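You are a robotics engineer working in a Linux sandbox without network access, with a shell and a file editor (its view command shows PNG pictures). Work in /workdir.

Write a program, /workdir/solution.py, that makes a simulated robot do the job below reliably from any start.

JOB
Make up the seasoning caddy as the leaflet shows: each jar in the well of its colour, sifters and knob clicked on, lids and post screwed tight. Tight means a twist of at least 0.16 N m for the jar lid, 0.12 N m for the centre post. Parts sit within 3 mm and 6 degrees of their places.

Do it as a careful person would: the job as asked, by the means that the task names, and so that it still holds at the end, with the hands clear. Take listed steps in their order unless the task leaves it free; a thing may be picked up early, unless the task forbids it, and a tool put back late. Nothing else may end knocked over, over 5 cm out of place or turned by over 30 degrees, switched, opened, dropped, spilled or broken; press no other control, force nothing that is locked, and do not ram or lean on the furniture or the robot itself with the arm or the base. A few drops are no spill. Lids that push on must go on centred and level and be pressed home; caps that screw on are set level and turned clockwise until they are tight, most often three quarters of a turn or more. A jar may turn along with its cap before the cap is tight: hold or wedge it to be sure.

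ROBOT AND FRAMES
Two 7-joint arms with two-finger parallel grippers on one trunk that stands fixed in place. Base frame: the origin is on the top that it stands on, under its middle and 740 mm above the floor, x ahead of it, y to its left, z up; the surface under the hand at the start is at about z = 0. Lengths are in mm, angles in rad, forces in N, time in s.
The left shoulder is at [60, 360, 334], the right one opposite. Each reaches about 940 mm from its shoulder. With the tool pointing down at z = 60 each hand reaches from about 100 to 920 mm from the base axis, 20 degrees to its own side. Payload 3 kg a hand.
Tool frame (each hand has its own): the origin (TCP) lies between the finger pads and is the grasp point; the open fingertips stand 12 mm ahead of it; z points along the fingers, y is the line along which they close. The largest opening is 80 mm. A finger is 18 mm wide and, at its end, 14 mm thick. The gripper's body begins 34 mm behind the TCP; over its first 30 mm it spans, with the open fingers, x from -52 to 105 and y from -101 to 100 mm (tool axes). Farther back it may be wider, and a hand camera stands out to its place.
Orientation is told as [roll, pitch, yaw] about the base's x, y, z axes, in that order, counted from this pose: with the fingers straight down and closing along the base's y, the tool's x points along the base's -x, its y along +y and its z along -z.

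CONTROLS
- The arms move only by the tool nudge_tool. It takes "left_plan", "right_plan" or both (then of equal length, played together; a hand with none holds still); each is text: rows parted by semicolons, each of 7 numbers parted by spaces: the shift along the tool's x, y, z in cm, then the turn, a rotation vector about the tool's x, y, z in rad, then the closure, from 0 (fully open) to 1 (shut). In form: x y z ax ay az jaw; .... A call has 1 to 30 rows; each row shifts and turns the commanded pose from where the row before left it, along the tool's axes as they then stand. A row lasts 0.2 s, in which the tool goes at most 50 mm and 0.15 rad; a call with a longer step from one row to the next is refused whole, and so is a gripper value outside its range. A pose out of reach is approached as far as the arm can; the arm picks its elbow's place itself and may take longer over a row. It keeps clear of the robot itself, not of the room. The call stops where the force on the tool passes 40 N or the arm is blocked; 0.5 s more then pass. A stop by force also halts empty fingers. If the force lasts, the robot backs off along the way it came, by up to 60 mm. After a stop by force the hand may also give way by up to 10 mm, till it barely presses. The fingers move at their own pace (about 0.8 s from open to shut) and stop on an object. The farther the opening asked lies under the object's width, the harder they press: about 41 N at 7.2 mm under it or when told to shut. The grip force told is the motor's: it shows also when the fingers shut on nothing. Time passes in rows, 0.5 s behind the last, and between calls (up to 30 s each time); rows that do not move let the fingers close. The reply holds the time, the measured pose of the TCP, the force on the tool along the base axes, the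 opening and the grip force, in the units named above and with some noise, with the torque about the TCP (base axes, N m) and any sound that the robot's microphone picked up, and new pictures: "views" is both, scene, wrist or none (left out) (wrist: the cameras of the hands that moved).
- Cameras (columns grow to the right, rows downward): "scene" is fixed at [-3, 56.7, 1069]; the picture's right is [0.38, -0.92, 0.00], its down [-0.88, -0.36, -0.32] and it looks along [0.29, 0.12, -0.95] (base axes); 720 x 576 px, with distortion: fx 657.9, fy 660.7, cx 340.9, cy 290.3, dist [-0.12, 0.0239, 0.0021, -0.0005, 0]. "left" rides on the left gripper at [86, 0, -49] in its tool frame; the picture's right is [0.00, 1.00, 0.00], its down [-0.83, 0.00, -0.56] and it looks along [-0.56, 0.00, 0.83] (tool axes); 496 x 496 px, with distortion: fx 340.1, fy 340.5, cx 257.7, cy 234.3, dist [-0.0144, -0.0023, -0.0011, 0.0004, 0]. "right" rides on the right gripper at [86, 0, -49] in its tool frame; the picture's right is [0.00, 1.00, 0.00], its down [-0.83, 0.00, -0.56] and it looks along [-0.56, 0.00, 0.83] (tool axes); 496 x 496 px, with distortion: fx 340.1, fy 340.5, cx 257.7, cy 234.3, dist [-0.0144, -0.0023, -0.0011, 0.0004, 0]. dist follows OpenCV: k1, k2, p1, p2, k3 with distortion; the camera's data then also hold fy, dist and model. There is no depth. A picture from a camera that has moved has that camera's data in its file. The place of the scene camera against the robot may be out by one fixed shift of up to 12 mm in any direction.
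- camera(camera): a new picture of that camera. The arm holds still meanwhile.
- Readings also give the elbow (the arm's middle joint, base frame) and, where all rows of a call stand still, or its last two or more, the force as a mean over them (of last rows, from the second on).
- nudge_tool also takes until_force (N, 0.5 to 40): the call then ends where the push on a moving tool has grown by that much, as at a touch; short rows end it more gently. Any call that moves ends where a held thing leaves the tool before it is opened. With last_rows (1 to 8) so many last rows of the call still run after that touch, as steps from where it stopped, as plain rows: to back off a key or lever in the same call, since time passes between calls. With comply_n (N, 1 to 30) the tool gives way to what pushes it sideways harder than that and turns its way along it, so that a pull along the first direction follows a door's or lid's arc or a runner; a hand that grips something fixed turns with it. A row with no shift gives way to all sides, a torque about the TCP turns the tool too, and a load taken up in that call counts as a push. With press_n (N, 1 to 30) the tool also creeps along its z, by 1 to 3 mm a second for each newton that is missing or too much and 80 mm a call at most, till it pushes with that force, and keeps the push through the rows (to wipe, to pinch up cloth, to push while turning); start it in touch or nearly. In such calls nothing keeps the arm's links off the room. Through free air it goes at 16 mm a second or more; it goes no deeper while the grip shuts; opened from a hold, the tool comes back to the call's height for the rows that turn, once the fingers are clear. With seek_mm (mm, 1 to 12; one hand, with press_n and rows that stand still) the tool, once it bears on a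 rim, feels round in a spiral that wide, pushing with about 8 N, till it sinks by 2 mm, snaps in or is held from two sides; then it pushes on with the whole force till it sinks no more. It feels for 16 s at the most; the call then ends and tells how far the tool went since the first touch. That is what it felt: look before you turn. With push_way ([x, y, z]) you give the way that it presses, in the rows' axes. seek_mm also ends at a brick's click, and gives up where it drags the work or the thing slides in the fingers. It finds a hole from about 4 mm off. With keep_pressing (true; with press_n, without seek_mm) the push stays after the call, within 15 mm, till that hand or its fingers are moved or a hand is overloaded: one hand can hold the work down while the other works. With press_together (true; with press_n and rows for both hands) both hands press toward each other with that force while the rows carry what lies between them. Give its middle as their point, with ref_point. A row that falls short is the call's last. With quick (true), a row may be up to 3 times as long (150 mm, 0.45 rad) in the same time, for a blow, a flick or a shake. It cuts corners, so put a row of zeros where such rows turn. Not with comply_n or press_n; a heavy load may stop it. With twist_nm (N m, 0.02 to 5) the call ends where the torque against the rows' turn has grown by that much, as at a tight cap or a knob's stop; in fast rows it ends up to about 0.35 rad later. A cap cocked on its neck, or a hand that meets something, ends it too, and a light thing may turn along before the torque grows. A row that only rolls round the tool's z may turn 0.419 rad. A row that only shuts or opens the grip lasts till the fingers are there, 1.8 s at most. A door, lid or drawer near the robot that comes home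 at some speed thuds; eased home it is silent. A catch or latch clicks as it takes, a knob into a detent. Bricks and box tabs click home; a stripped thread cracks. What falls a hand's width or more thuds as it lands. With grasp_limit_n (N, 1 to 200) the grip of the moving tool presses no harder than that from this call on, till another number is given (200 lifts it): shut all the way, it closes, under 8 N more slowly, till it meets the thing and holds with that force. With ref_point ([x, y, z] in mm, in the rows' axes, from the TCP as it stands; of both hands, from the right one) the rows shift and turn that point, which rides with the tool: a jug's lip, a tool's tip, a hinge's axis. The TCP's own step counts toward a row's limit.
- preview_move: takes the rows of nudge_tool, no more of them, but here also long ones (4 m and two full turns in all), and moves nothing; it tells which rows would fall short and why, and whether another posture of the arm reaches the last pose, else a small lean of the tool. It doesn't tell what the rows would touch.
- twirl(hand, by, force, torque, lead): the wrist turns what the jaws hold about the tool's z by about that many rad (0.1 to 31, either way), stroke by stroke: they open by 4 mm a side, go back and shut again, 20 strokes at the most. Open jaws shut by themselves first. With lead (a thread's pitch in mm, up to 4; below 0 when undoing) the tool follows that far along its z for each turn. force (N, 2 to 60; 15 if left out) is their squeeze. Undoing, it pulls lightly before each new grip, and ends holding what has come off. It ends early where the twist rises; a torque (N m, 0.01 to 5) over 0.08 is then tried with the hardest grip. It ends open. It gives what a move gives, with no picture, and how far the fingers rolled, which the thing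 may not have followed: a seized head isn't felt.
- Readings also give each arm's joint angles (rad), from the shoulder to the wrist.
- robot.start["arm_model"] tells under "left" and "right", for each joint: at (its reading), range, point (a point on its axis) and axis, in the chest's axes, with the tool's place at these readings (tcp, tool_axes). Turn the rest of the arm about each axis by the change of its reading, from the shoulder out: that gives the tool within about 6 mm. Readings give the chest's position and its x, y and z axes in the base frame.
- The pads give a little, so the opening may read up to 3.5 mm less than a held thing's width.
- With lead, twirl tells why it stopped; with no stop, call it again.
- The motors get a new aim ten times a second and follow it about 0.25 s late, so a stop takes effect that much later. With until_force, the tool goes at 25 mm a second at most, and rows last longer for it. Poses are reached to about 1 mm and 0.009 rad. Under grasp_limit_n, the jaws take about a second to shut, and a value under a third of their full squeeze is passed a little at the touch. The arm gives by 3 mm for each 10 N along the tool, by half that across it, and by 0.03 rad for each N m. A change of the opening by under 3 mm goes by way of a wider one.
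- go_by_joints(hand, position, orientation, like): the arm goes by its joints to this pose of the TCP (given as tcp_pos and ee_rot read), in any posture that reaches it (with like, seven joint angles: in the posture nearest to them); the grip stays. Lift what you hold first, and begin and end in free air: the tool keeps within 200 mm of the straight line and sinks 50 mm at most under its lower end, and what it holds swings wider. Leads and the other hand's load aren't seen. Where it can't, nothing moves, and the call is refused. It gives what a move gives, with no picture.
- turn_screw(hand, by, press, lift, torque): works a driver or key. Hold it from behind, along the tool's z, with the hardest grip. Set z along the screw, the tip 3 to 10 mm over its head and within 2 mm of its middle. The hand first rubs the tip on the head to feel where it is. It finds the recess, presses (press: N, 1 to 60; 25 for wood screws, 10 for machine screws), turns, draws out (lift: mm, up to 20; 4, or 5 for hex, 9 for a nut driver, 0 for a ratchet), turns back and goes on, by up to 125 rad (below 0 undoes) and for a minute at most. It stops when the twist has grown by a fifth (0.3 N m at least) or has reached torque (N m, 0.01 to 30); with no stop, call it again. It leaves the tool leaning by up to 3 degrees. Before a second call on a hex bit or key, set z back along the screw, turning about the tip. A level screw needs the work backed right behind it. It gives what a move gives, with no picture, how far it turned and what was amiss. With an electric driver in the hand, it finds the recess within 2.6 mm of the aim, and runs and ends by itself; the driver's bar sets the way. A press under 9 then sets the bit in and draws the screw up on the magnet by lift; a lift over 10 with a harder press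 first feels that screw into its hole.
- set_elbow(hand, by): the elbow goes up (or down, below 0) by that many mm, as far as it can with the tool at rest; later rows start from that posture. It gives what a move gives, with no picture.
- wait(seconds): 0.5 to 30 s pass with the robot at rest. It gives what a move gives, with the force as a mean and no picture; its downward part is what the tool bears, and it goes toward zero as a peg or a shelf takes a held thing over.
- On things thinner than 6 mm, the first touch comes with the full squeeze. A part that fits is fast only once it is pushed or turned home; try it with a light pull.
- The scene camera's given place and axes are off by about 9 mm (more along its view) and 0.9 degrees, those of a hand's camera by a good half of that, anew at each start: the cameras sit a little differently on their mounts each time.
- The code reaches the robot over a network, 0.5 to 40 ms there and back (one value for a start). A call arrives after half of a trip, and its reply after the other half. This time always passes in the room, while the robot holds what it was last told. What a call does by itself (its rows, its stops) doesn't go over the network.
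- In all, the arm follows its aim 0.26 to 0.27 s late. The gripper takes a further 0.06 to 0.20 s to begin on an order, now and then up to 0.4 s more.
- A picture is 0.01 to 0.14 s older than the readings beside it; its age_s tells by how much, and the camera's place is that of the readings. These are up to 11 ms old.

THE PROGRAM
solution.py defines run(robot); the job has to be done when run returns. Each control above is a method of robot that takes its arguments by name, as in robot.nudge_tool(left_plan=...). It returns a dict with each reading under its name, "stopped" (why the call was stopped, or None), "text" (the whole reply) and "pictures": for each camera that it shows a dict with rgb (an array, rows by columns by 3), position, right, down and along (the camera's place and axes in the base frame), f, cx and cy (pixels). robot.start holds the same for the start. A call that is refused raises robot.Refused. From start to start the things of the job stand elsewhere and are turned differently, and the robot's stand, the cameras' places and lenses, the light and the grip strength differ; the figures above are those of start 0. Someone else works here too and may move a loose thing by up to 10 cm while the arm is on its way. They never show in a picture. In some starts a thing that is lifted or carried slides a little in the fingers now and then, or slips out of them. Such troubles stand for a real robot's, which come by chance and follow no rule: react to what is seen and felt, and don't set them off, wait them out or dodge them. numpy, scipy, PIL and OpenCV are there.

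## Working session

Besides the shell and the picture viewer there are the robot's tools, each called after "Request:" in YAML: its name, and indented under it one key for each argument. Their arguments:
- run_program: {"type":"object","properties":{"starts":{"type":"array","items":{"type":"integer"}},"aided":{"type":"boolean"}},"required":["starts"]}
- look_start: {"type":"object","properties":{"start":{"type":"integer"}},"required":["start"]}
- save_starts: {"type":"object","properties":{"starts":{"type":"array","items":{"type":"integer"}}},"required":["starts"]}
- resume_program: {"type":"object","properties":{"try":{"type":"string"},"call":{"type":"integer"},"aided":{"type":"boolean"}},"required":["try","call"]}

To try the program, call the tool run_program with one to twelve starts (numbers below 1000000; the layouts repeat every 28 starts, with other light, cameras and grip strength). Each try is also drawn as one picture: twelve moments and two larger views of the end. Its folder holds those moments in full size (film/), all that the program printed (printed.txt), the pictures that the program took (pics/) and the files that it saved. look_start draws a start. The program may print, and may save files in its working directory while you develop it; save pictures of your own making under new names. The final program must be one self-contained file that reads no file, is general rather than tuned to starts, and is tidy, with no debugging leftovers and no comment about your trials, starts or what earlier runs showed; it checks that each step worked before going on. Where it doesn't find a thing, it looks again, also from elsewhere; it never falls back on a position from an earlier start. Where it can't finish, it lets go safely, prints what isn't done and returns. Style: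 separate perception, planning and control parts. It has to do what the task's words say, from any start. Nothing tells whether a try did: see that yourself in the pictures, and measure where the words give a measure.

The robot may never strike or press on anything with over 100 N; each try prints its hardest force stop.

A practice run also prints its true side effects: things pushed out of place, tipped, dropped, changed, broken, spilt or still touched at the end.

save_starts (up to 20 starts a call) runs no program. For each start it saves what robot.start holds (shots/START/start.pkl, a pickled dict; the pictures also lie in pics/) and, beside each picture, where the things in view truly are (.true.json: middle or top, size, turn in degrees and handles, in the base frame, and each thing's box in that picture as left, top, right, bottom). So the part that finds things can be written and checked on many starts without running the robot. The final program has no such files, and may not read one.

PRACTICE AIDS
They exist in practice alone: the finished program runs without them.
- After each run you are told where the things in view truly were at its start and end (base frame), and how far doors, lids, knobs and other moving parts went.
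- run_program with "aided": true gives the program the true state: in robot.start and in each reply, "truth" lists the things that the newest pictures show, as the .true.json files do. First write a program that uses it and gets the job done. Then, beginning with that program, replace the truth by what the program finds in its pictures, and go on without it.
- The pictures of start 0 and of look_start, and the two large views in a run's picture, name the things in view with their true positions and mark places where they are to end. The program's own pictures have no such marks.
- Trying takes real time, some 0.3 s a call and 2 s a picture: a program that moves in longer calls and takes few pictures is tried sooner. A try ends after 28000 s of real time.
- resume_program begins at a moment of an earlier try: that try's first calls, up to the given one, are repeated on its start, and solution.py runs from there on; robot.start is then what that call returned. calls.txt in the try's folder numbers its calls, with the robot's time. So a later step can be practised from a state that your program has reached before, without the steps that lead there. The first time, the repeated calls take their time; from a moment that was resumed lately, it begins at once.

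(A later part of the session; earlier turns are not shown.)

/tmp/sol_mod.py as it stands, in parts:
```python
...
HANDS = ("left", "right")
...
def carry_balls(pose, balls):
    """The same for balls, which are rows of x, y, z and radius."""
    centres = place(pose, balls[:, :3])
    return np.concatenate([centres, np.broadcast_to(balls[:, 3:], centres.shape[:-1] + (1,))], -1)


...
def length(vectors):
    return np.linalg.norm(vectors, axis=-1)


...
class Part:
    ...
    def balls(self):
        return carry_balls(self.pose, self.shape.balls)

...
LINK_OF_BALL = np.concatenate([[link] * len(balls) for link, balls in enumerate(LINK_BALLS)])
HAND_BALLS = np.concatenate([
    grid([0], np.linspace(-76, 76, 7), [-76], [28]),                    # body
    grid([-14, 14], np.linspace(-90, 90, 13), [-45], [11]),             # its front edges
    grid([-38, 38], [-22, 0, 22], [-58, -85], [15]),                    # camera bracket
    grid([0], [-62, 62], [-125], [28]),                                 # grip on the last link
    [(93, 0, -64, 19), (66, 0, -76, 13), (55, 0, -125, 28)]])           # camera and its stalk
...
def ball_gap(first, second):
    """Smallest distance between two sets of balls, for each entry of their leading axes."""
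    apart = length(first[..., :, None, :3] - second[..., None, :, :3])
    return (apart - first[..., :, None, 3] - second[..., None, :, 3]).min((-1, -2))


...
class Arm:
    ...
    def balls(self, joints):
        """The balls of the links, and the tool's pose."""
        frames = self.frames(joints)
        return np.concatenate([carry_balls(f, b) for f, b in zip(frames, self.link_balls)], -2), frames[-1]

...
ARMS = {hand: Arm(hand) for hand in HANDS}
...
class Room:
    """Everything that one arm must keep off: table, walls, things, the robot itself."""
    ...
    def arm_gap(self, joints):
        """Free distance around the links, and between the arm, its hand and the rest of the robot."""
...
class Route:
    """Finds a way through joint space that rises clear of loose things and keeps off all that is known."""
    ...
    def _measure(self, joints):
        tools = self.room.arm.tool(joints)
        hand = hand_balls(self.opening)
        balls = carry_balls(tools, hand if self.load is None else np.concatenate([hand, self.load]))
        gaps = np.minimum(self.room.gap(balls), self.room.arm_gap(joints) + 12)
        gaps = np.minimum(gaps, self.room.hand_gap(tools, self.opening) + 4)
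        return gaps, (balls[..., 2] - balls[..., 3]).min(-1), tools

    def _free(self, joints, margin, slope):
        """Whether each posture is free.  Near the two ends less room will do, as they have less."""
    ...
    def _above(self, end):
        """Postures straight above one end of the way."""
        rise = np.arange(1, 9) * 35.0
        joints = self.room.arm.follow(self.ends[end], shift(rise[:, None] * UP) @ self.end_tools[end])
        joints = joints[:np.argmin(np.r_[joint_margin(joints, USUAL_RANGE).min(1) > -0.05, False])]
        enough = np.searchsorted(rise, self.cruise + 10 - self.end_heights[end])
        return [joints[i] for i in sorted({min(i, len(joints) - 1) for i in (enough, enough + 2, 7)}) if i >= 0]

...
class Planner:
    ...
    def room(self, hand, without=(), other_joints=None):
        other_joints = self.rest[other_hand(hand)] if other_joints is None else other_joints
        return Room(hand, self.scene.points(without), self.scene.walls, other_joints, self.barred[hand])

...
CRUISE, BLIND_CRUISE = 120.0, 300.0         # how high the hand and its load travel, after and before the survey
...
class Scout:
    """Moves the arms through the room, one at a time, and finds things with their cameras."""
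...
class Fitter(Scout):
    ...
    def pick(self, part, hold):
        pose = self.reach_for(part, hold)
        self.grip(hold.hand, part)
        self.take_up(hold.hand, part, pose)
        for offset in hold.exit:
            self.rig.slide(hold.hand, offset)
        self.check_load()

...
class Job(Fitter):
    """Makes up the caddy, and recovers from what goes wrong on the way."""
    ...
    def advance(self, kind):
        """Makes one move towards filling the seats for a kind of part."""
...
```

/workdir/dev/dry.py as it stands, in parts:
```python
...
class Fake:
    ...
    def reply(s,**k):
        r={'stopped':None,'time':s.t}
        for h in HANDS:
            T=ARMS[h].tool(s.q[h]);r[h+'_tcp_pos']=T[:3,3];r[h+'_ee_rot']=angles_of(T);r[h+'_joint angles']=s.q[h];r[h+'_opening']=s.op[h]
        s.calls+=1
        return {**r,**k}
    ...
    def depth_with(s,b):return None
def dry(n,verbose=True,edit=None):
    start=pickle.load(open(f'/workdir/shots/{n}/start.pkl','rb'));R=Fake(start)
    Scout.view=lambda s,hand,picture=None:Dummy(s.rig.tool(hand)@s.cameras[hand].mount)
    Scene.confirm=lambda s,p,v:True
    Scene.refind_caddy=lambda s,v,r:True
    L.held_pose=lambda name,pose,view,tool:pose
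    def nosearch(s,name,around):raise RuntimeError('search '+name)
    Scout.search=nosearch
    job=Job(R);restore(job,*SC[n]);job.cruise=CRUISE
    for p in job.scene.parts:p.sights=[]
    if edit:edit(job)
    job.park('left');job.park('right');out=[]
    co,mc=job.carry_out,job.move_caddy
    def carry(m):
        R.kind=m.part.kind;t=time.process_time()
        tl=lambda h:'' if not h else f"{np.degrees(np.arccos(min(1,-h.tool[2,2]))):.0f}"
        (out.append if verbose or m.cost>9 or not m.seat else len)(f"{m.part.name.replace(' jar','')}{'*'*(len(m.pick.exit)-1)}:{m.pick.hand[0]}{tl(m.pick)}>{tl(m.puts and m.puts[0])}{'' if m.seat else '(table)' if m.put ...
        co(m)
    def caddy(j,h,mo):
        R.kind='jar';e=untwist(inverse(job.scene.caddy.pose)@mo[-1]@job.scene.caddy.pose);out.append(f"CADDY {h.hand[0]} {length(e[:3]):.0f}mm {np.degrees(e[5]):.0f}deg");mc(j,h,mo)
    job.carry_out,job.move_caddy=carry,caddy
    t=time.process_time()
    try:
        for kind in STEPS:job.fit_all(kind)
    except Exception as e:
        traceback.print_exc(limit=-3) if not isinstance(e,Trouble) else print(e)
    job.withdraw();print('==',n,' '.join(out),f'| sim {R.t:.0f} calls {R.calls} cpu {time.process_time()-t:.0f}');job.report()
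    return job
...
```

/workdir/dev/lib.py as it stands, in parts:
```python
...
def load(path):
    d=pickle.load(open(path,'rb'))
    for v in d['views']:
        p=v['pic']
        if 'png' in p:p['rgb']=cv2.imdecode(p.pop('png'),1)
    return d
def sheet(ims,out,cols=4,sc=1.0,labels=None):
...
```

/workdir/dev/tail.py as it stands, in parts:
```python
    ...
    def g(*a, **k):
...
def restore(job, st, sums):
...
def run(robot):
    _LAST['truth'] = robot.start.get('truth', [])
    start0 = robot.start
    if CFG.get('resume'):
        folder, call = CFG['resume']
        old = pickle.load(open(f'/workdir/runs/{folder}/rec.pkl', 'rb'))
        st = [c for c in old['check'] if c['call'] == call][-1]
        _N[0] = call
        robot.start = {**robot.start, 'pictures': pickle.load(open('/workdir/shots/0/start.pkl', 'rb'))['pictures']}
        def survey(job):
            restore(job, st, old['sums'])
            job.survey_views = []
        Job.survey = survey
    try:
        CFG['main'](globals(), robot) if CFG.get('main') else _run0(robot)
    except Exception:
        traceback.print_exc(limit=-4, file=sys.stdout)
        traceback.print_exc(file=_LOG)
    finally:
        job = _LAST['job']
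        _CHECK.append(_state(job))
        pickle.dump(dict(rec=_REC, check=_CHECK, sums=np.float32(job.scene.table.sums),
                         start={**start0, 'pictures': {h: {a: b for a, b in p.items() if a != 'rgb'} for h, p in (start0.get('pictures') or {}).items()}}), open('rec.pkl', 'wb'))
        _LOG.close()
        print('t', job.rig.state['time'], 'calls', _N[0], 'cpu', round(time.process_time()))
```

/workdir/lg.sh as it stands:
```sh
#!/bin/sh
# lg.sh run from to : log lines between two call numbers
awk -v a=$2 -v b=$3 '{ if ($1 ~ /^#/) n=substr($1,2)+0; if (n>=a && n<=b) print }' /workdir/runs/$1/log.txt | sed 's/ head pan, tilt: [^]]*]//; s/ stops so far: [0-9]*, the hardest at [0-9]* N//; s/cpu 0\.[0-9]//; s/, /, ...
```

```bash
cd /workdir; ./lg.sh 022_start1 752 764 185; ls runs/022_start1/pics | grep png | tail -42 | tr '\n' ' '; grep -c refused runs/022_start1/log.txt; grep -n camera runs/022_start1/calls.txt | tail -42 | cut -d: -f1 | tr '\n' ' '
```

```text
  #752 1651.8 nudge5 l  p=[347.2,512.4,194.7] e=[0,0,-0.36] F=[0.2,0,0.4] T=[-0.01,-0.03,-0.02] op=35.9 
ADVANCE knob at call 752
MOVE knob left from [196.7 963.1  18.2] to table [156. 960.   0.] cost 2.8
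  #753 1657.3 go_by l  p=[196.4,963.1,147.9] e=[0,-0.01,1.49] F=[0.8,-0.1,-1.0] T=[0.01,-0.01,0] op=35.9 cpu 2.9
  #754 1658.3 go_by l  p=[196.7,963.4,78.6] e=[0,-0.01,1.49] F=[-0.2,0,-0.2] T=[-0.03,-0.03,-0.03] op=35.9 
  #755 1659.2 nudge1 l  p=[196.7,963.1,77.3] e=[0,-0.01,1.5] F=[-0.1,0.3,-0.7] T=[0,-0.01,0.04] op=51.9 
  #756 camera left 
CONFIRM knob True grades [0.46,0.51] moved [-0.6 -1.   1.8] at [196.2 962.   20. ] err [-0.8 -8.   1. ] tilt 11:24
  #757 1663.2 nudge16 l {'until_force': 5} p=[196.9,963.4,24.5] e=[0.08,-0.02,1.53] F=[0.3,0.5,0.1] T=[0.02,-0.04,0] op=51.9 
  #758 1664.7 nudge1 l  p=[196.9,963.4,24.4] e=[0.08,-0.02,1.53] F=[0,-0.8,-0.1] T=[0.01,0,0.01] op=38.7 
  #759 camera left 
HELD knob grade 0.3 change [-0.8  0.   0.3  0.  11.1  0. ] given err [ 0.5 -8.   1. ] tilt 11:23 seen err [ 0.5 -8.   1.1] tilt 22:23
  #760 1666.4 nudge4 l  p=[196.8,963.0,65.2] e=[0.08,-0.02,1.53] F=[0.6,0.1,0.5] T=[-0.01,-0.01,-0.02] op=38.5 
  #761 1667.9 go_by l  p=[155.8,960.0,61.3] e=[0,-0.2,1.31] F=[0,0.0,0.1] T=[0,0.02,-0.02] op=38.5 
  #762 camera left 
HELD knob grade -0.32 change [-1.9 -0.   0.9 -0.2 18.2  0.2] given err [-1.4 -7.6 -0.2] tilt 11:20 seen err [-1.2 -7.  -0.2] tilt 29:20
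  #763 1669.8 go_by l  p=[156.3,957.8,30.7] e=[-0.01,-0.52,1.31] F=[0.6,-0.6,-0.5] T=[-0.02,0.04,-0.01] op=38.5 
  #764 1670.7 go_by l  p=[155.8,958.0,30.7] e=[-0.01,-0.52,1.31] F=[0.7,-0.1,-1.0] T=[0.01,0.01,0] op=38.5 
748_left.png 751_left.png 756_left.png 813_left.png 816_left.png 819_left.png 827_left.png 830_left.png 834_left.png 841_left.png 845_left.png 853_left.png 860_left.png 867_left.png 869_left.png 872_left.png 879_left.png 881_left.png 884_left.png 888_left.png 892_left.png 898_left.png 902_left.png 908_left.png 910_left.png 914_left.png 917_left.png 920_left.png 931_left.png 936_right.png 943_right.png 949_right.png 952_right.png 955_right.png 962_right.png 967_left.png 973_left.png 980_left.png 982_left.png 986_left.png 993_left.png 998_right.png 2
758 761 769 772 776 782 786 794 801 808 810 813 820 822 825 829 833 838 842 848 850 854 857 860 871 876 883 889 891 894 901 906 912 919 921 925 932 937 944 956 960 964 
```

```bash
cd /workdir; export OMP_NUM_THREADS=1; python - <<'EOF'
from dev.lib import *
n=[813,816,819,827,830,834,860,872]
sheet([cv2.imread(f'runs/022_start1/pics/{i}_left.png')[100:400,100:400,::-1] for i in n],'/tmp/a.jpg',4,1.1,n)
EOF
```

```text
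(no output)
```

View /tmp/a.jpg

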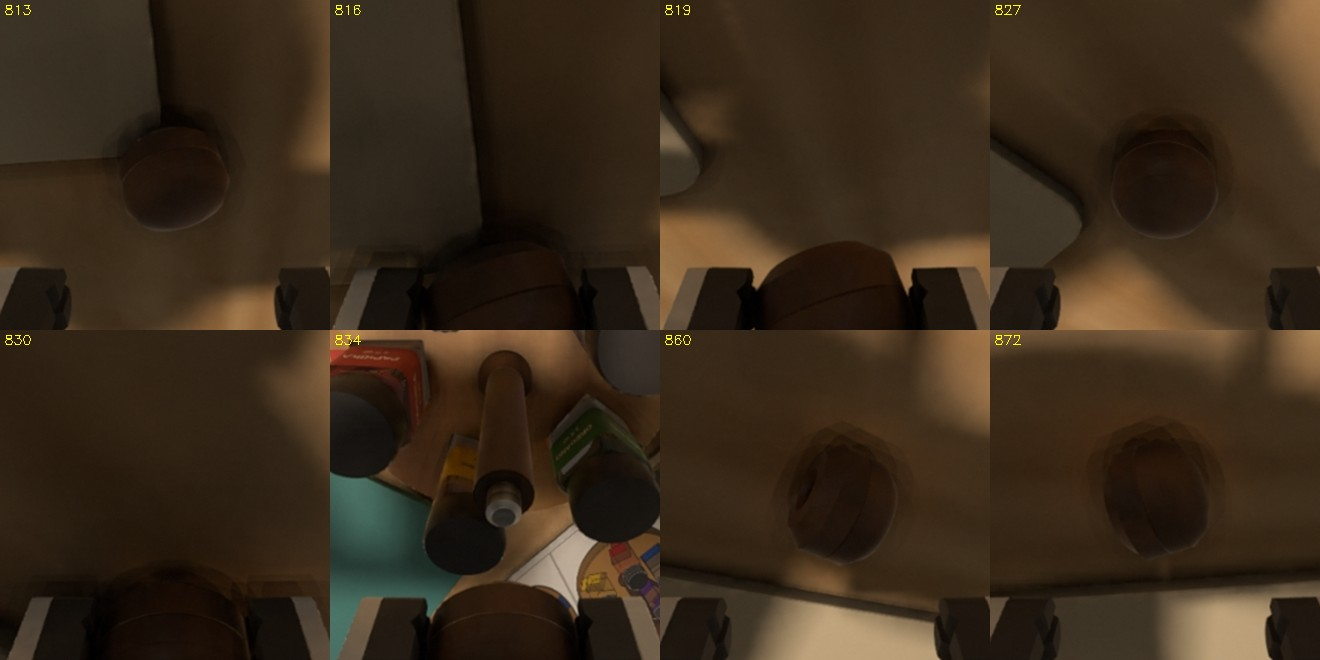

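```bash
cd /workdir; export OMP_NUM_THREADS=1 OPENBLAS_NUM_THREADS=1; cat > /tmp/a.py <<'EOF'
from dev.rec import *
r=rec('022_start9')
for i in range(451,458):
    c,k,rep=r['rec'][i]
    if not rep or 'left_tcp_pos' not in rep:continue
    qL,qR=np.array(rep['left_joint angles']),np.array(rep['right_joint angles'])
    L_,tl=ARMS['left'].balls(qL);R_,tr=ARMS['right'].balls(qR);H=carry_balls(tr,HAND_BALLS)
    A=np.r_[R_,H];g=length(A[:,None,:3]-L_[:,:3])-A[:,3:]-L_[:,3]
    a,b=np.unravel_index(g.argmin(),g.shape)
    print(i+1,qL,qR,g.min().round(1),'right ball',a,len(R_),A[a].round(),'left link',LINK_OF_BALL[b],L_[b].round(),Room('right',np.zeros((0,3)),np.array([2e3,2e3,-2e3]),qL).arm_gap(qR).round(1))
    if i in(453,454):print([l for l in rep['text'].split('\n') if 'stopp' in l or 'leant' in l])
EOF
python /tmp/a.py; cat dev/why.py | head -40
```

```text
452 [-1.35 -0.69 -0.03  2.35 -0.02  1.48  0.02] [ 0.88  0.72  0.4   1.69 -0.36  0.81 -3.31] 52.4 right ball 20 32 [196. 200. 314.  48.] left link 1 [138. 343. 334.  55.] 33.0
453 [-1.35 -0.69 -0.03  2.35 -0.02  1.48  0.02] [ 1.19  0.68  0.04  1.68 -0.03  0.79 -0.61] 27.0 right ball 20 32 [184. 223. 315.  48.] left link 1 [138. 343. 334.  55.] 9.0
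454 [-1.35 -0.69 -0.03  2.35 -0.02  1.48  0.02] [ 1.21  0.68  0.02  1.68 -0.01  0.8   0.06] 25.2 right ball 20 32 [184. 225. 315.  48.] left link 1 [138. 343. 334.  55.] 7.2
['stopped in row 9 (left hand): the arm was blocked (arm near the other arm); the commanded pose is now the measured one']
455 [-1.35 -0.69 -0.03  2.35 -0.02  1.48  0.02] [1.22 0.68 0.   1.68 0.01 0.79 0.15] 24.4 right ball 20 32 [184. 225. 315.  48.] left link 1 [138. 343. 334.  55.] 6.4
['the left upper arm leant on something, up to 9 N', 'stopped in row 9 (right hand): the arm was blocked (forearm on the other arm); the commanded pose is now the measured one']
456 [-1.35 -0.69 -0.03  2.35 -0.02  1.48  0.02] [ 0.77  0.76  0.54  1.67 -0.5   0.84 -2.45] 58.9 right ball 20 32 [201. 195. 315.  48.] left link 1 [138. 343. 334.  55.] 33.0
457 [-1.35 -0.69 -0.03  2.35 -0.02  1.48  0.02] [ 0.64  0.83  0.7   1.66 -0.66  0.9  -3.46] 63.3 right ball 29 32 [287. 278. 316.  45.] left link 1 [138. 343. 334.  55.] 33.0
458 [-1.35 -0.69 -0.03  2.35 -0.02  1.48  0.02] [ 0.64  0.83  0.7   1.66 -0.66  0.9  -3.46] 63.7 right ball 29 32 [287. 278. 316.  45.] left link 1 [138. 343. 334.  55.] 33.0
from dev.dry import *
def top(scene,out=None,sc=0.55):
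    im=np.full((int(950*sc),int(1900*sc),3),255,np.uint8);y0=scene.caddy.pose[1,3]
    def px(p):return np.int32(np.c_[(y0+750-p[:,1])*sc,(800-p[:,0])*sc])
    def dots(P,c,r=1):
        for u in px(P):cv2.circle(im,tuple(map(int,u)),r,c,-1)
    dots(scene.table.cells[scene.floor.ravel()>0],(230,230,200),3);dots(scene.leaflets,(170,170,170));dots(scene.clutter,(0,140,255),2);dots(STAND[STAND[:,2]<141],(90,90,90))
    C=dict(red=(0,0,255),yellow=(0,200,220),green=(0,160,0),purple=(200,0,160),blue=(255,60,0),lid=(0,0,0),sifter=(200,150,150),post=(30,60,120),knob=(30,60,120),caddy=(120,170,220))
    for p in scene.parts:dots(p.cloud(),C[p.name.split()[0]])
    for h in HANDS:
        for r in UPRIGHT_REACH:cv2.circle(im,tuple(map(int,px(SHOULDER[h][None])[0])),int(r*sc),(200,220,200))
    b,l,r=scene.walls;cv2.polylines(im,[px(np.array([[b,-1200],[b,l],[-100,l]]))],False,(0,0,0))
    if out:cv2.imwrite(out,im)
    return im
def why(job,part,tilts=WIDE_TILTS,by_foot=False):
    pl=job.planner;print(part.name,part.middle.round(),'lean',np.degrees(lean(part.pose)).round(),'axis',part.pose[:3,2],'radii',[round(length(part.middle[:2]-SHOULDER[h][:2])) for h in HANDS])
    grasps=grasps_of(part.name,tilts,by_foot)
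    for hand in HANDS:
        room,opening,count=pl.room(hand,[part]),OPENING[part.kind],4 if part.shape.square else 24
        level_y=0 if part.shape.square else np.arctan2(part.pose[2,1],part.pose[2,0])
        poses=np.repeat(part.pose@rot_z(level_y+np.arange(count)*TURN/count),len(grasps),0);indices=np.tile(np.arange(len(grasps)),count)
        tools=clear_of_floor(poses@grasps[indices],part);lift=tools[:,2,3]-(poses@grasps[indices])[:,2,3]
        gaps=room.hand_gap(tools[:,None]@shift(-UP*np.linspace(0,APPROACH,4)[:,None]),opening).min(1)
        a=(lift<(4.5 if part.kind=='sifter' else 8))&(tools[:,2,2]<-.4);b=a&(gaps>1.5)
        ik=np.zeros(len(tools),bool);ik[room.arm.postures(tools)[0]]=True
        c,_=room.best_postures(tools)
        hs=pl.picks(hand,part,grasps)
        print('  ',hand,'n',len(tools),'down',a.sum(),'gap',b.sum(),'maxgap',gaps[a].max().round(1) if a.any() else None,'ik',(a&ik).sum(),(b&ik).sum(),'free',(a&np.isfinite(c)).sum(),(b&np.isfinite(c)).sum(),'holds',[round(tilts[h.grasp_index],1) for h in hs])
if __name__=='__main__':
    L.PATIENCE=1
    for n in map(int,sys.argv[1:]):
        job=dry(n);top(job.scene,f'/tmp/top{n}.png')
        kind=next((k for k in STEPS if job.scene.open_seats(k)),None)
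        for p in job.scene.parts:
            if p.kind==kind and not p.base:
                why(job,p)
                if not p.stands and kind in('jar','post'):why(job,p,ACROSS_TILTS)
        for s in job.scene.open_seats(kind) if kind else[]:print('  seat',s.name,[len(job.planner.seat_holds(h,s)) for h in HANDS])
```

```bash
cd /workdir; export OMP_NUM_THREADS=1 OPENBLAS_NUM_THREADS=1; cat > /tmp/a.py <<'EOF'
from dev.rec import *
r=rec('022_start9');rng=np.random.default_rng(0)
rep=r['rec'][454][2]
qL,qR=np.array(rep['left_joint angles']),np.array(rep['right_joint angles'])
L_,tl=ARMS['left'].balls(qL);R_,tr=ARMS['right'].balls(qR)
print(L_[LINK_OF_BALL<=2].round(),R_[LINK_OF_BALL>=4].round(),rep['left_elbow'],rep['right_elbow'])
for a in range(4):
  for b in (3,4,5):
    A=L_[LINK_OF_BALL==a];B=R_[LINK_OF_BALL==b]
    A=np.r_[A,rng.dirichlet(np.ones(len(A))*.2,1500)@A];B=np.r_[B,rng.dirichlet(np.ones(len(B))*.2,1500)@B]
    print(a,b,ball_gap(A,B).round(),end=' | ')
EOF
python /tmp/a.py; ls runs/022_start9/film
```

```text
[[-18. 377. 334.  55.]
 [ 31. 366. 334.  58.]
 [ 60. 360. 214.  60.]
 [ 60. 360. 154.  60.]
 [ 26. 368. 269.  58.]
 [ 89. 354. 334.  58.]
 [138. 343. 334.  55.]
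 [ 85. 312. 384.  58.]
 [ 44. 285. 426.  58.]
 [ 37. 254. 465.  57.]
 [ 30. 226. 500.  58.]
 [ 42. 213. 552.  55.]
 [ 87. 214. 631.  54.]
 [ 47. 222. 630.  54.]] [[233. 207. 315.  48.]
 [184. 225. 315.  48.]
 [207.  47. 474.  55.]
 [176.  93. 442.  42.]
 [156. 134. 411.  32.]
 [156. 164. 383.  30.]
 [162. 192. 354.  32.]
 [269. 194. 314.  48.]
 [277. 239. 314.  45.]
 [292. 280. 352.  45.]
 [292. 279. 314.  45.]
 [291. 279. 279.  45.]
 [291. 279. 239.  45.]] [29.6, 223.7, 629.6] [148.7, -114.5, 529.1]
0 3 318.0 | 0 4 93.0 | 0 5 141.0 | 1 3 182.0 | 1 4 23.0 | 1 5 66.0 | 2 3 143.0 | 2 4 89.0 | 2 5 197.0 | 3 3 200.0 | 3 4 190.0 | 3 5 301.0 | 00_0s.png
01_40s.png
02_88s.png
03_154s.png
04_223s.png
05_315s.png
06_397s.png
07_566s.png
08_778s.png
09_1019s.png
10_1137s.png
11_1331s.png
```

```bash
cd /workdir; export OMP_NUM_THREADS=1 OPENBLAS_NUM_THREADS=1; cat > dev/re.py <<'EOF'
# restore a real run's state at an advance into the dry harness
from dev.dry import *
def at(folder,call):
    r=rec(folder);st=[c for c in r['check'] if c['call']<=call][-1]
    start=pickle.load(open('/workdir/shots/0/start.pkl','rb'));R=Fake(start)
    R.q={h:np.array(st['joints'][h]) for h in HANDS};R.op={h:60. for h in HANDS};R.start={**start,**R.reply()}
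    patch()
    job=Job(R);restore(job,st,r['sums']);job.cruise=CRUISE;job.parked=set(st['parked']);job.planner.rest=dict(st['rest'])
    co=job.carry_out
    def carry(m):R.kind=m.part.kind;print('MOVE',m.part.name,m.pick.hand,round(m.cost,1),len(m.puts));co(m)
    job.carry_out=carry
    return job
EOF
python - <<'EOF'
from dev.ed import sub
sub('dev/dry.py','''def dry(n,verbose=True,edit=None):
    start=pickle.load(open(f'/workdir/shots/{n}/start.pkl','rb'));R=Fake(start)
''','''def patch():
''')
sub('dev/dry.py','''    Scout.search=nosearch
''','''    Scout.search=nosearch
def dry(n,verbose=True,edit=None):
    start=pickle.load(open(f'/workdir/shots/{n}/start.pkl','rb'));R=Fake(start);patch()
''')
EOF
cat > /tmp/a.py <<'EOF'
from dev.re import *
f0=Route.find
def find(s):
    t=time.process_time();w=f0(s)
    print('route',len(w),round(time.process_time()-t,1),s.ends,s.end_gaps,s.end_heights)
    if not w:
        for e in (0,1):
            ab=s._above(e);print(' above',e,len(ab))
            for a in ab:
                P=np.linspace(s.ends[e],a,8);g,h,T=s._measure(P);print('   ',a,g.round(),h.round(),s._free(P,10,.2)*1,s.room.arm_gap(P).round())
        raise SystemExit
    return w
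Route.find=find
job=at(sys.argv[1],int(sys.argv[2]));job.advance(sys.argv[3])
EOF
python /tmp/a.py 022_start1 125 jar
```

```text
MOVE yellow jar left 5.2 1
route 2 0.1 [[-0.7  -0.23 -0.13  2.92  0.24  0.56  0.84]
 [-0.93  0.73  0.01  1.59 -0.13  0.63  0.46]] [26.31 23.98] [125.48 111.25]
route 0 8.9 [[-0.94  0.78  0.01  1.53 -0.13  0.64  0.46]
 [ 1.86  1.07 -1.68  3.01  1.17  1.12  1.8 ]] [45.    5.46] [23.35 33.29]
 above 0 3
    [-0.95  0.58  0.03  1.49 -0.11  0.88  0.43] [45. 45. 45. 45. 45. 45. 45. 45.] [ 23.  43.  63.  83. 103. 123. 143. 163.] [1 1 1 1 1 1 1 1] [33. 33. 33. 33. 33. 33. 33. 33.]
    [-0.95  0.53  0.03  1.4  -0.1   1.03  0.41] [45. 45. 45. 45. 45. 45. 45. 45.] [ 23.  53.  82. 112. 143. 173. 203. 233.] [1 1 1 1 1 1 1 1] [33. 33. 33. 33. 33. 33. 33. 33.]
    [-0.95  0.51  0.03  1.25 -0.1   1.2   0.4 ] [45. 45. 45. 45. 45. 45. 45. 45.] [ 23.  62. 101. 141. 182. 222. 263. 303.] [1 1 1 1 1 1 1 1] [33. 33. 33. 33. 33. 33. 33. 33.]
 above 1 0
```

```bash
cd /workdir; export OMP_NUM_THREADS=1; python - <<'EOF'
from dev.lib import *
n=[827,860,867,869,908,910,914,917,920,931,936,943,949,952,955,967]
import glob
ims=[cv2.imread(glob.glob(f'runs/022_start1/pics/{i}_*.png')[0])[...,::-1] for i in n]
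ims=[np.uint8(255*(i[130:496,90:420]/255.)**0.55) for i in ims]
sheet(ims,'/tmp/a.jpg',6,0.75,n)
EOF
./lg.sh 022_start1 851 971 150 | grep -v "^ADV\|go_by\|camera" | cut -c1-140 | head -70
```

```text
FIND knob [[138.0,798.0,14.0]]
MOVE knob left from [137.9 798.2  13.5] to hand () cost 1.6
CONFIRM knob True grades [0.45,0.33,0.44,0.4] moved [-0.2 -1.1 -0. ] at [137.8 797.1  13.5] err [ 0.8 -0.9 -1.5] tilt 180:180
  #859 1842.4 nudge15 l {'until_force': 5} p=[138.3,796.4,18.0] e=[0,0.2,1.49] F=[0.1,0.4,-0.9] T=[-0.01,0.01,0.03] op=52.2 
  #860 1844.1 nudge1 l  p=[138.1,796.6,17.8] e=[0,0.2,1.49] F=[1.1,0.3,0.2] T=[0,-0.01,0.01] op=36.7 
HELD knob grade 0.21 change [-0.4 -0.1  0.1  0.4 -0.2  0.1] given err [ 0.1  0.1 -1.5] tilt 180:178 seen err [ 0.3  0.4 -1.7] tilt 180:178
  #862 1845.8 nudge4 l  p=[138.3,796.4,59.8] e=[0,0.2,1.49] F=[-0.1,0.2,-0.4] T=[0,0.0,-0.01] op=36.7 
  #868 1857.6 nudge1 r  p=[119.0,-694.5,469.7] e=[0,0.0,-1.39] F=[0.9,0.8,-0.3] T=[-0.01,0.04,0.01] op=52.6 
HELD knob grade -0.06 change [-0.9 -0.   0.8 -0.1 -0.3 -0. ] given err [-0.5 -1.6 -0.1] tilt 90:90 seen err [ 0.  -2.5  0.4] tilt 89:90
  #873 1869.2 nudge21 r {'until_force': 5} p=[419.6,-101.2,469.3] e=[1.57,0.78,0] F=[-0.4,0.7,0.1] T=[-0.01,-0.01,-0.01] op=52.6 
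  #874 1870.9 nudge1 r  p=[420.6,-101.1,470.1] e=[1.57,0.78,0] F=[3.0,1.8,0.2] T=[-0.02,0.03,0.04] op=36.6 
  #875 1872.0 nudge1 l  p=[419.8,-90.1,469.8] e=[-1.37,-0.77,-0.28] F=[-0.3,0.1,0.3] T=[0.02,-0.01,-0.03] op=51.7 
  #876 1873.6 nudge5 l  p=[427.5,-35.7,477.3] e=[-1.37,-0.77,-0.28] F=[1.1,-0.7,0.3] T=[0.01,0.01,0.02] op=51.7 
HELD knob grade -0.22 change [-11.7  -0.5   1.9  -0.1  17.7   0. ] given err [ 0.8 -0.4  0. ] tilt 90:90 seen err [ 7.3  1.  -7.1] tilt 103:
HELD knob grade 0.45 change [ 0.4 -0.1  1.3 -0.4  1.9  0.1] given err [10.1 -0.9 -1.4] tilt 18:0 seen err [ 9.5 -0.9 -3.1] tilt 20:0
  #886 1891.5 nudge16 r {'until_force': 4} p=[244.1,240.1,30.0] e=[0,-0.03,0] F=[-0.6,-0.9,1.3] T=[-0.01,0.01,0.02] op=36.6  stopped in row 
LOWERED to [-0.7  0.1 -0.7]
  #887 1892.4 nudge1 r  p=[244.2,240.1,29.9] e=[0,-0.03,0] F=[0.6,-0.3,-0.5] T=[-0.02,-0.01,0.01] op=52.7 
  #888 1894.0 nudge5 r  p=[242.0,240.7,85.6] e=[0,-0.03,0] F=[0,-0.5,-0.2] T=[0,-0.03,0.01] op=52.7 
MOVE knob right from [244.  240.   22.5] to table [372. 112.   8.] cost 2.2
CONFIRM knob True grades [0.41,0.28,0.19] moved [ 0.6  0.2 -1. ] at [244.6 240.2  21.5] err [ 0.6  0.2 -1.5] tilt 180:0
RECOVER the knob lies otherwise than it seemed from afar
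MOVE knob right from [244.6 240.2  21.5] to hand () cost 1.1
CONFIRM knob True grades [0.21,0.12,0.26,0.2] moved [-0.3  0.1  0. ] at [244.3 240.4  21.5] err [ 0.3  0.4 -1.5] tilt 180:0
  #893 1907.1 nudge15 r {'until_force': 5} p=[243.6,240.0,26.3] e=[0,0.0,-0.09] F=[-1.0,-0.2,-0.1] T=[-0.05,-0.01,0] op=52.7 
  #894 1908.1 nudge1 r  p=[243.6,240.0,26.3] e=[0,0.0,-0.09] F=[-1.4,-0.3,0.2] T=[0.02,-0.02,0.01] op=37.0 
HELD knob grade 0.32 change [ -1.4   0.3   7.8   0.2 -16.2   0. ] given err [ 0.2 -0.  -1.5] tilt 180:0 seen err [ 2.9  0.  -9. ] tilt 164:0
  #896 1909.7 nudge4 r  p=[244.1,239.3,70.1] e=[0,0.0,-0.09] F=[-0.4,0.5,-1.0] T=[0,-0.01,-0.01] op=37.0 
HELD knob grade 0.2 change [ 1.4  0.  -0.7  0.1  6.5  0. ] given err [4.6 7.7 5. ] tilt 79:90 seen err [2.6 7.3 3. ] tilt 83:90
  #903 1927.4 nudge22 l {'until_force': 5} p=[508.6,18.8,468.4] e=[1.68,-0.79,-3.14] F=[-0.2,-1.1,0] T=[0.02,0,0.01] op=51.7 
  #904 1928.9 nudge1 l  p=[507.8,17.9,467.6] e=[1.68,-0.79,3.14] F=[-3.7,1.2,0.1] T=[0.06,0.06,-0.08] op=37.4 
  #905 1930.7 nudge1 r  p=[511.6,9.5,471.4] e=[1.56,-0.78,0] F=[0.3,-0.8,-0.5] T=[0.02,0,0.01] op=52.7 
  #906 1932.3 nudge5 r  p=[510.0,-44.5,468.7] e=[1.56,-0.78,0] F=[0,-0.3,0] T=[-0.02,0.02,0.02] op=52.7 
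HELD knob grade -0.1 change [-0.3 -0.   1.  -0.1 -3.2 -0.1] given err [-0.  -1.4  0.1] tilt 95:89 seen err [-0.4 -2.3  0.6] tilt 97:89
HELD knob grade -0.03 change [ 1.4 -0.  -0.5  0.1 -1.2 -0. ] given err [ 0.5 -0.  -1.2] tilt 3:178 seen err [-0.8 -0.  -0.7] tilt 5:178
  #916 1952.3 nudge16 l {'until_force': 4} p=[357.3,103.2,27.0] e=[0,0.03,0] F=[0.3,-1.2,0.6] T=[0,-0.04,0] op=36.9  stopped in row 11 (left
LOWERED to [ 0.3 -0.8  0.6]
  #917 1953.2 nudge1 l  p=[356.4,104.1,27.0] e=[0,0.03,0] F=[0.2,-0.1,-0.6] T=[-0.03,-0.07,-0.04] op=52.2 
  #918 1954.8 nudge5 l  p=[358.4,103.0,81.1] e=[0,0.03,0] F=[-0.6,0.7,1.0] T=[0.01,-0.02,-0.01] op=52.2 
MOVE knob left from [356.  104.   22.5] to seat [348.  512.2 153.2] cost 2.8
CONFIRM knob True grades [0.22,0.43,0.37] moved [-0.7 -0.1 -1. ] at [355.3 103.9  21.5] err [-0.7 -0.1 -1.5] tilt 180:180
RECOVER the knob lies otherwise than it seemed from afar
MOVE knob left from [355.3 103.9  21.5] to hand () cost 1.1
CONFIRM knob True grades [0.47,0.41,0.53,0.42] moved [-0.2 -0.1 -0. ] at [355.1 103.8  21.5] err [-0.9 -0.2 -1.5] tilt 180:180
  #923 1962.4 nudge14 l {'until_force': 5} p=[354.6,102.6,25.6] e=[0,0,-0.08] F=[-0.7,-0.3,-0.4] T=[0.01,0,-0.01] op=52.2 
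  #925 1964.6 nudge1 l  p=[355.4,103.5,25.6] e=[0,0,-0.07] F=[0.4,-0.4,-0.5] T=[0.02,-0.03,0.03] op=37.1 
HELD knob grade -0.01 change [-0.2 -0.1 -0.2 -0.2  0.4  0. ] given err [-0.9  0.5 -1.5] tilt 180:180 seen err [-0.7  0.4 -1.4] tilt 180:180
  #927 1966.2 nudge4 l  p=[355.9,103.0,68.0] e=[0,0,-0.07] F=[0,0.4,0] T=[0.03,0,-0.01] op=37.1 
HELD knob grade 0.08 change [-0.1 -0.1  0.1 -0.3 -0.1  0. ] given err [-0.9 -1.1 -0. ] tilt 90:90 seen err [-0.7 -1.2  0.1] tilt 90:90
  #934 1983.1 nudge22 r {'until_force': 5} p=[508.8,-18.8,469.0] e=[1.36,1.57,-0.22] F=[-1.0,-1.1,0.5] T=[0,-0.03,-0.01] op=52.7 
  #935 1984.8 nudge1 r  p=[509.8,-18.9,469.3] e=[-0.25,1.57,-1.82] F=[2.2,-0.9,-0.1] T=[-0.02,-0.03,0.1] op=36.9 
  #936 1985.7 nudge1 l  p=[510.9,-10.5,469.9] e=[-1.57,0,0.0] F=[0.2,0.5,-0.4] T=[0,-0.02,0.03] op=52.1 
  #937 1987.3 nudge5 l  p=[508.6,43.7,470.7] e=[-1.57,0,0.0] F=[-0.6,0.7,0.9] T=[-0.02,0.01,-0.01] op=52.1 
HELD knob grade -0.16 change [ 1.   0.1 -2.1 -0.2  6.8  0. ] given err [-0.2 -1.2 -0.1] tilt 90:90 seen err [-0.1 -3.4  1.4] tilt 97:90
HELD knob grade 0.16 change [ 1.6  0.3  1.4 -0.2  4.9  0.1] given err [0.9 0.5 3.5] tilt 7:0 seen err [2.6 1.  2.4] tilt 12:0
  #949 2010.4 nudge16 r {'until_force': 4} p=[354.3,103.5,28.9] e=[-0.01,-0.09,-2.62] F=[-0.7,-0.7,0.3] T=[0.02,0.02,0.03] op=36.9  stopped 
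LOWERED to [0.2 0.3 0.7]
  #950 2011.3 nudge1 r  p=[354.3,103.5,28.9] e=[-0.01,-0.09,-2.62] F=[0.2,-0.1,0] T=[-0.01,0,0.01] op=51.6 
  #951 2012.9 nudge5 r  p=[357.7,105.8,84.5] e=[-0.01,-0.09,-2.62] F=[-0.1,0.4,0.1] T=[-0.02,-0.01,0] op=51.6 
MOVE knob left from [356.  104.   22.5] to seat [348.  512.2 153.2] cost 3.7
CONFIRM knob True grades [0.47,0.53] moved [ 0.5 -0.5  0. ] at [356.5 103.5  22.5] err [ 1.5 -0.5 -0.5] tilt 0:0
  #959 2029.3 nudge14 l {'until_force': 5} p=[355.6,103.3,26.1] e=[0,0,-0.23] F=[-0.2,0,1.2] T=[-0.02,-0.02,0.02] op=52.1 
  #961 2031.5 nudge1 l  p=[356.9,103.4,27.2] e=[0,0,-0.23] F=[-0.4,0.1,-0.5] T=[0.01,0.02,0.03] op=36.9 
HELD knob grade 0.17 change [ 1.4 -0.1 -0.9 -0.1 -3.1 -0.1] given err [ 1.5 -0.5 -0.5] tilt 0:0 seen err [ 0.4 -0.4  0.4] tilt 3:0
  #963 2033.5 nudge4 l  p=[356.7,103.4,68.7] e=[0,0,-0.23] F=[0.1,0.6,-0.6] T=[0.01,0.01,-0.03] op=36.9 
HELD knob grade 0.2 change [-0.1  0.   0.  -0.1  0.3 -0. ] given err [ 0.3 -0.6  0.5] tilt 3:0 seen err [ 0.4 -0.7  0.5] tilt 3:0
CONFIRM post True grades [0.33,0.45] moved [ 0. -0. -0.] at [348.  512.2  96.1] err [ 0.   0.2 -0.9] tilt 0:0
  #968 2043.4 nudge19 l {'until_force': 16} p=[349.5,510.8,172.5] e=[0,0,-0.61] F=[0.1,-0.3,1.0] T=[0.14,0,0.03] op=36.9  heard: snap stoppe
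LOWERED to [ 1.1 -1.2  0.1]
  #969 2044.3 nudge1 l  p=[348.8,511.7,172.5] e=[0,0,-0.61] F=[0.3,0.2,0.7] T=[-0.02,0.03,0.04] op=51.7 
```

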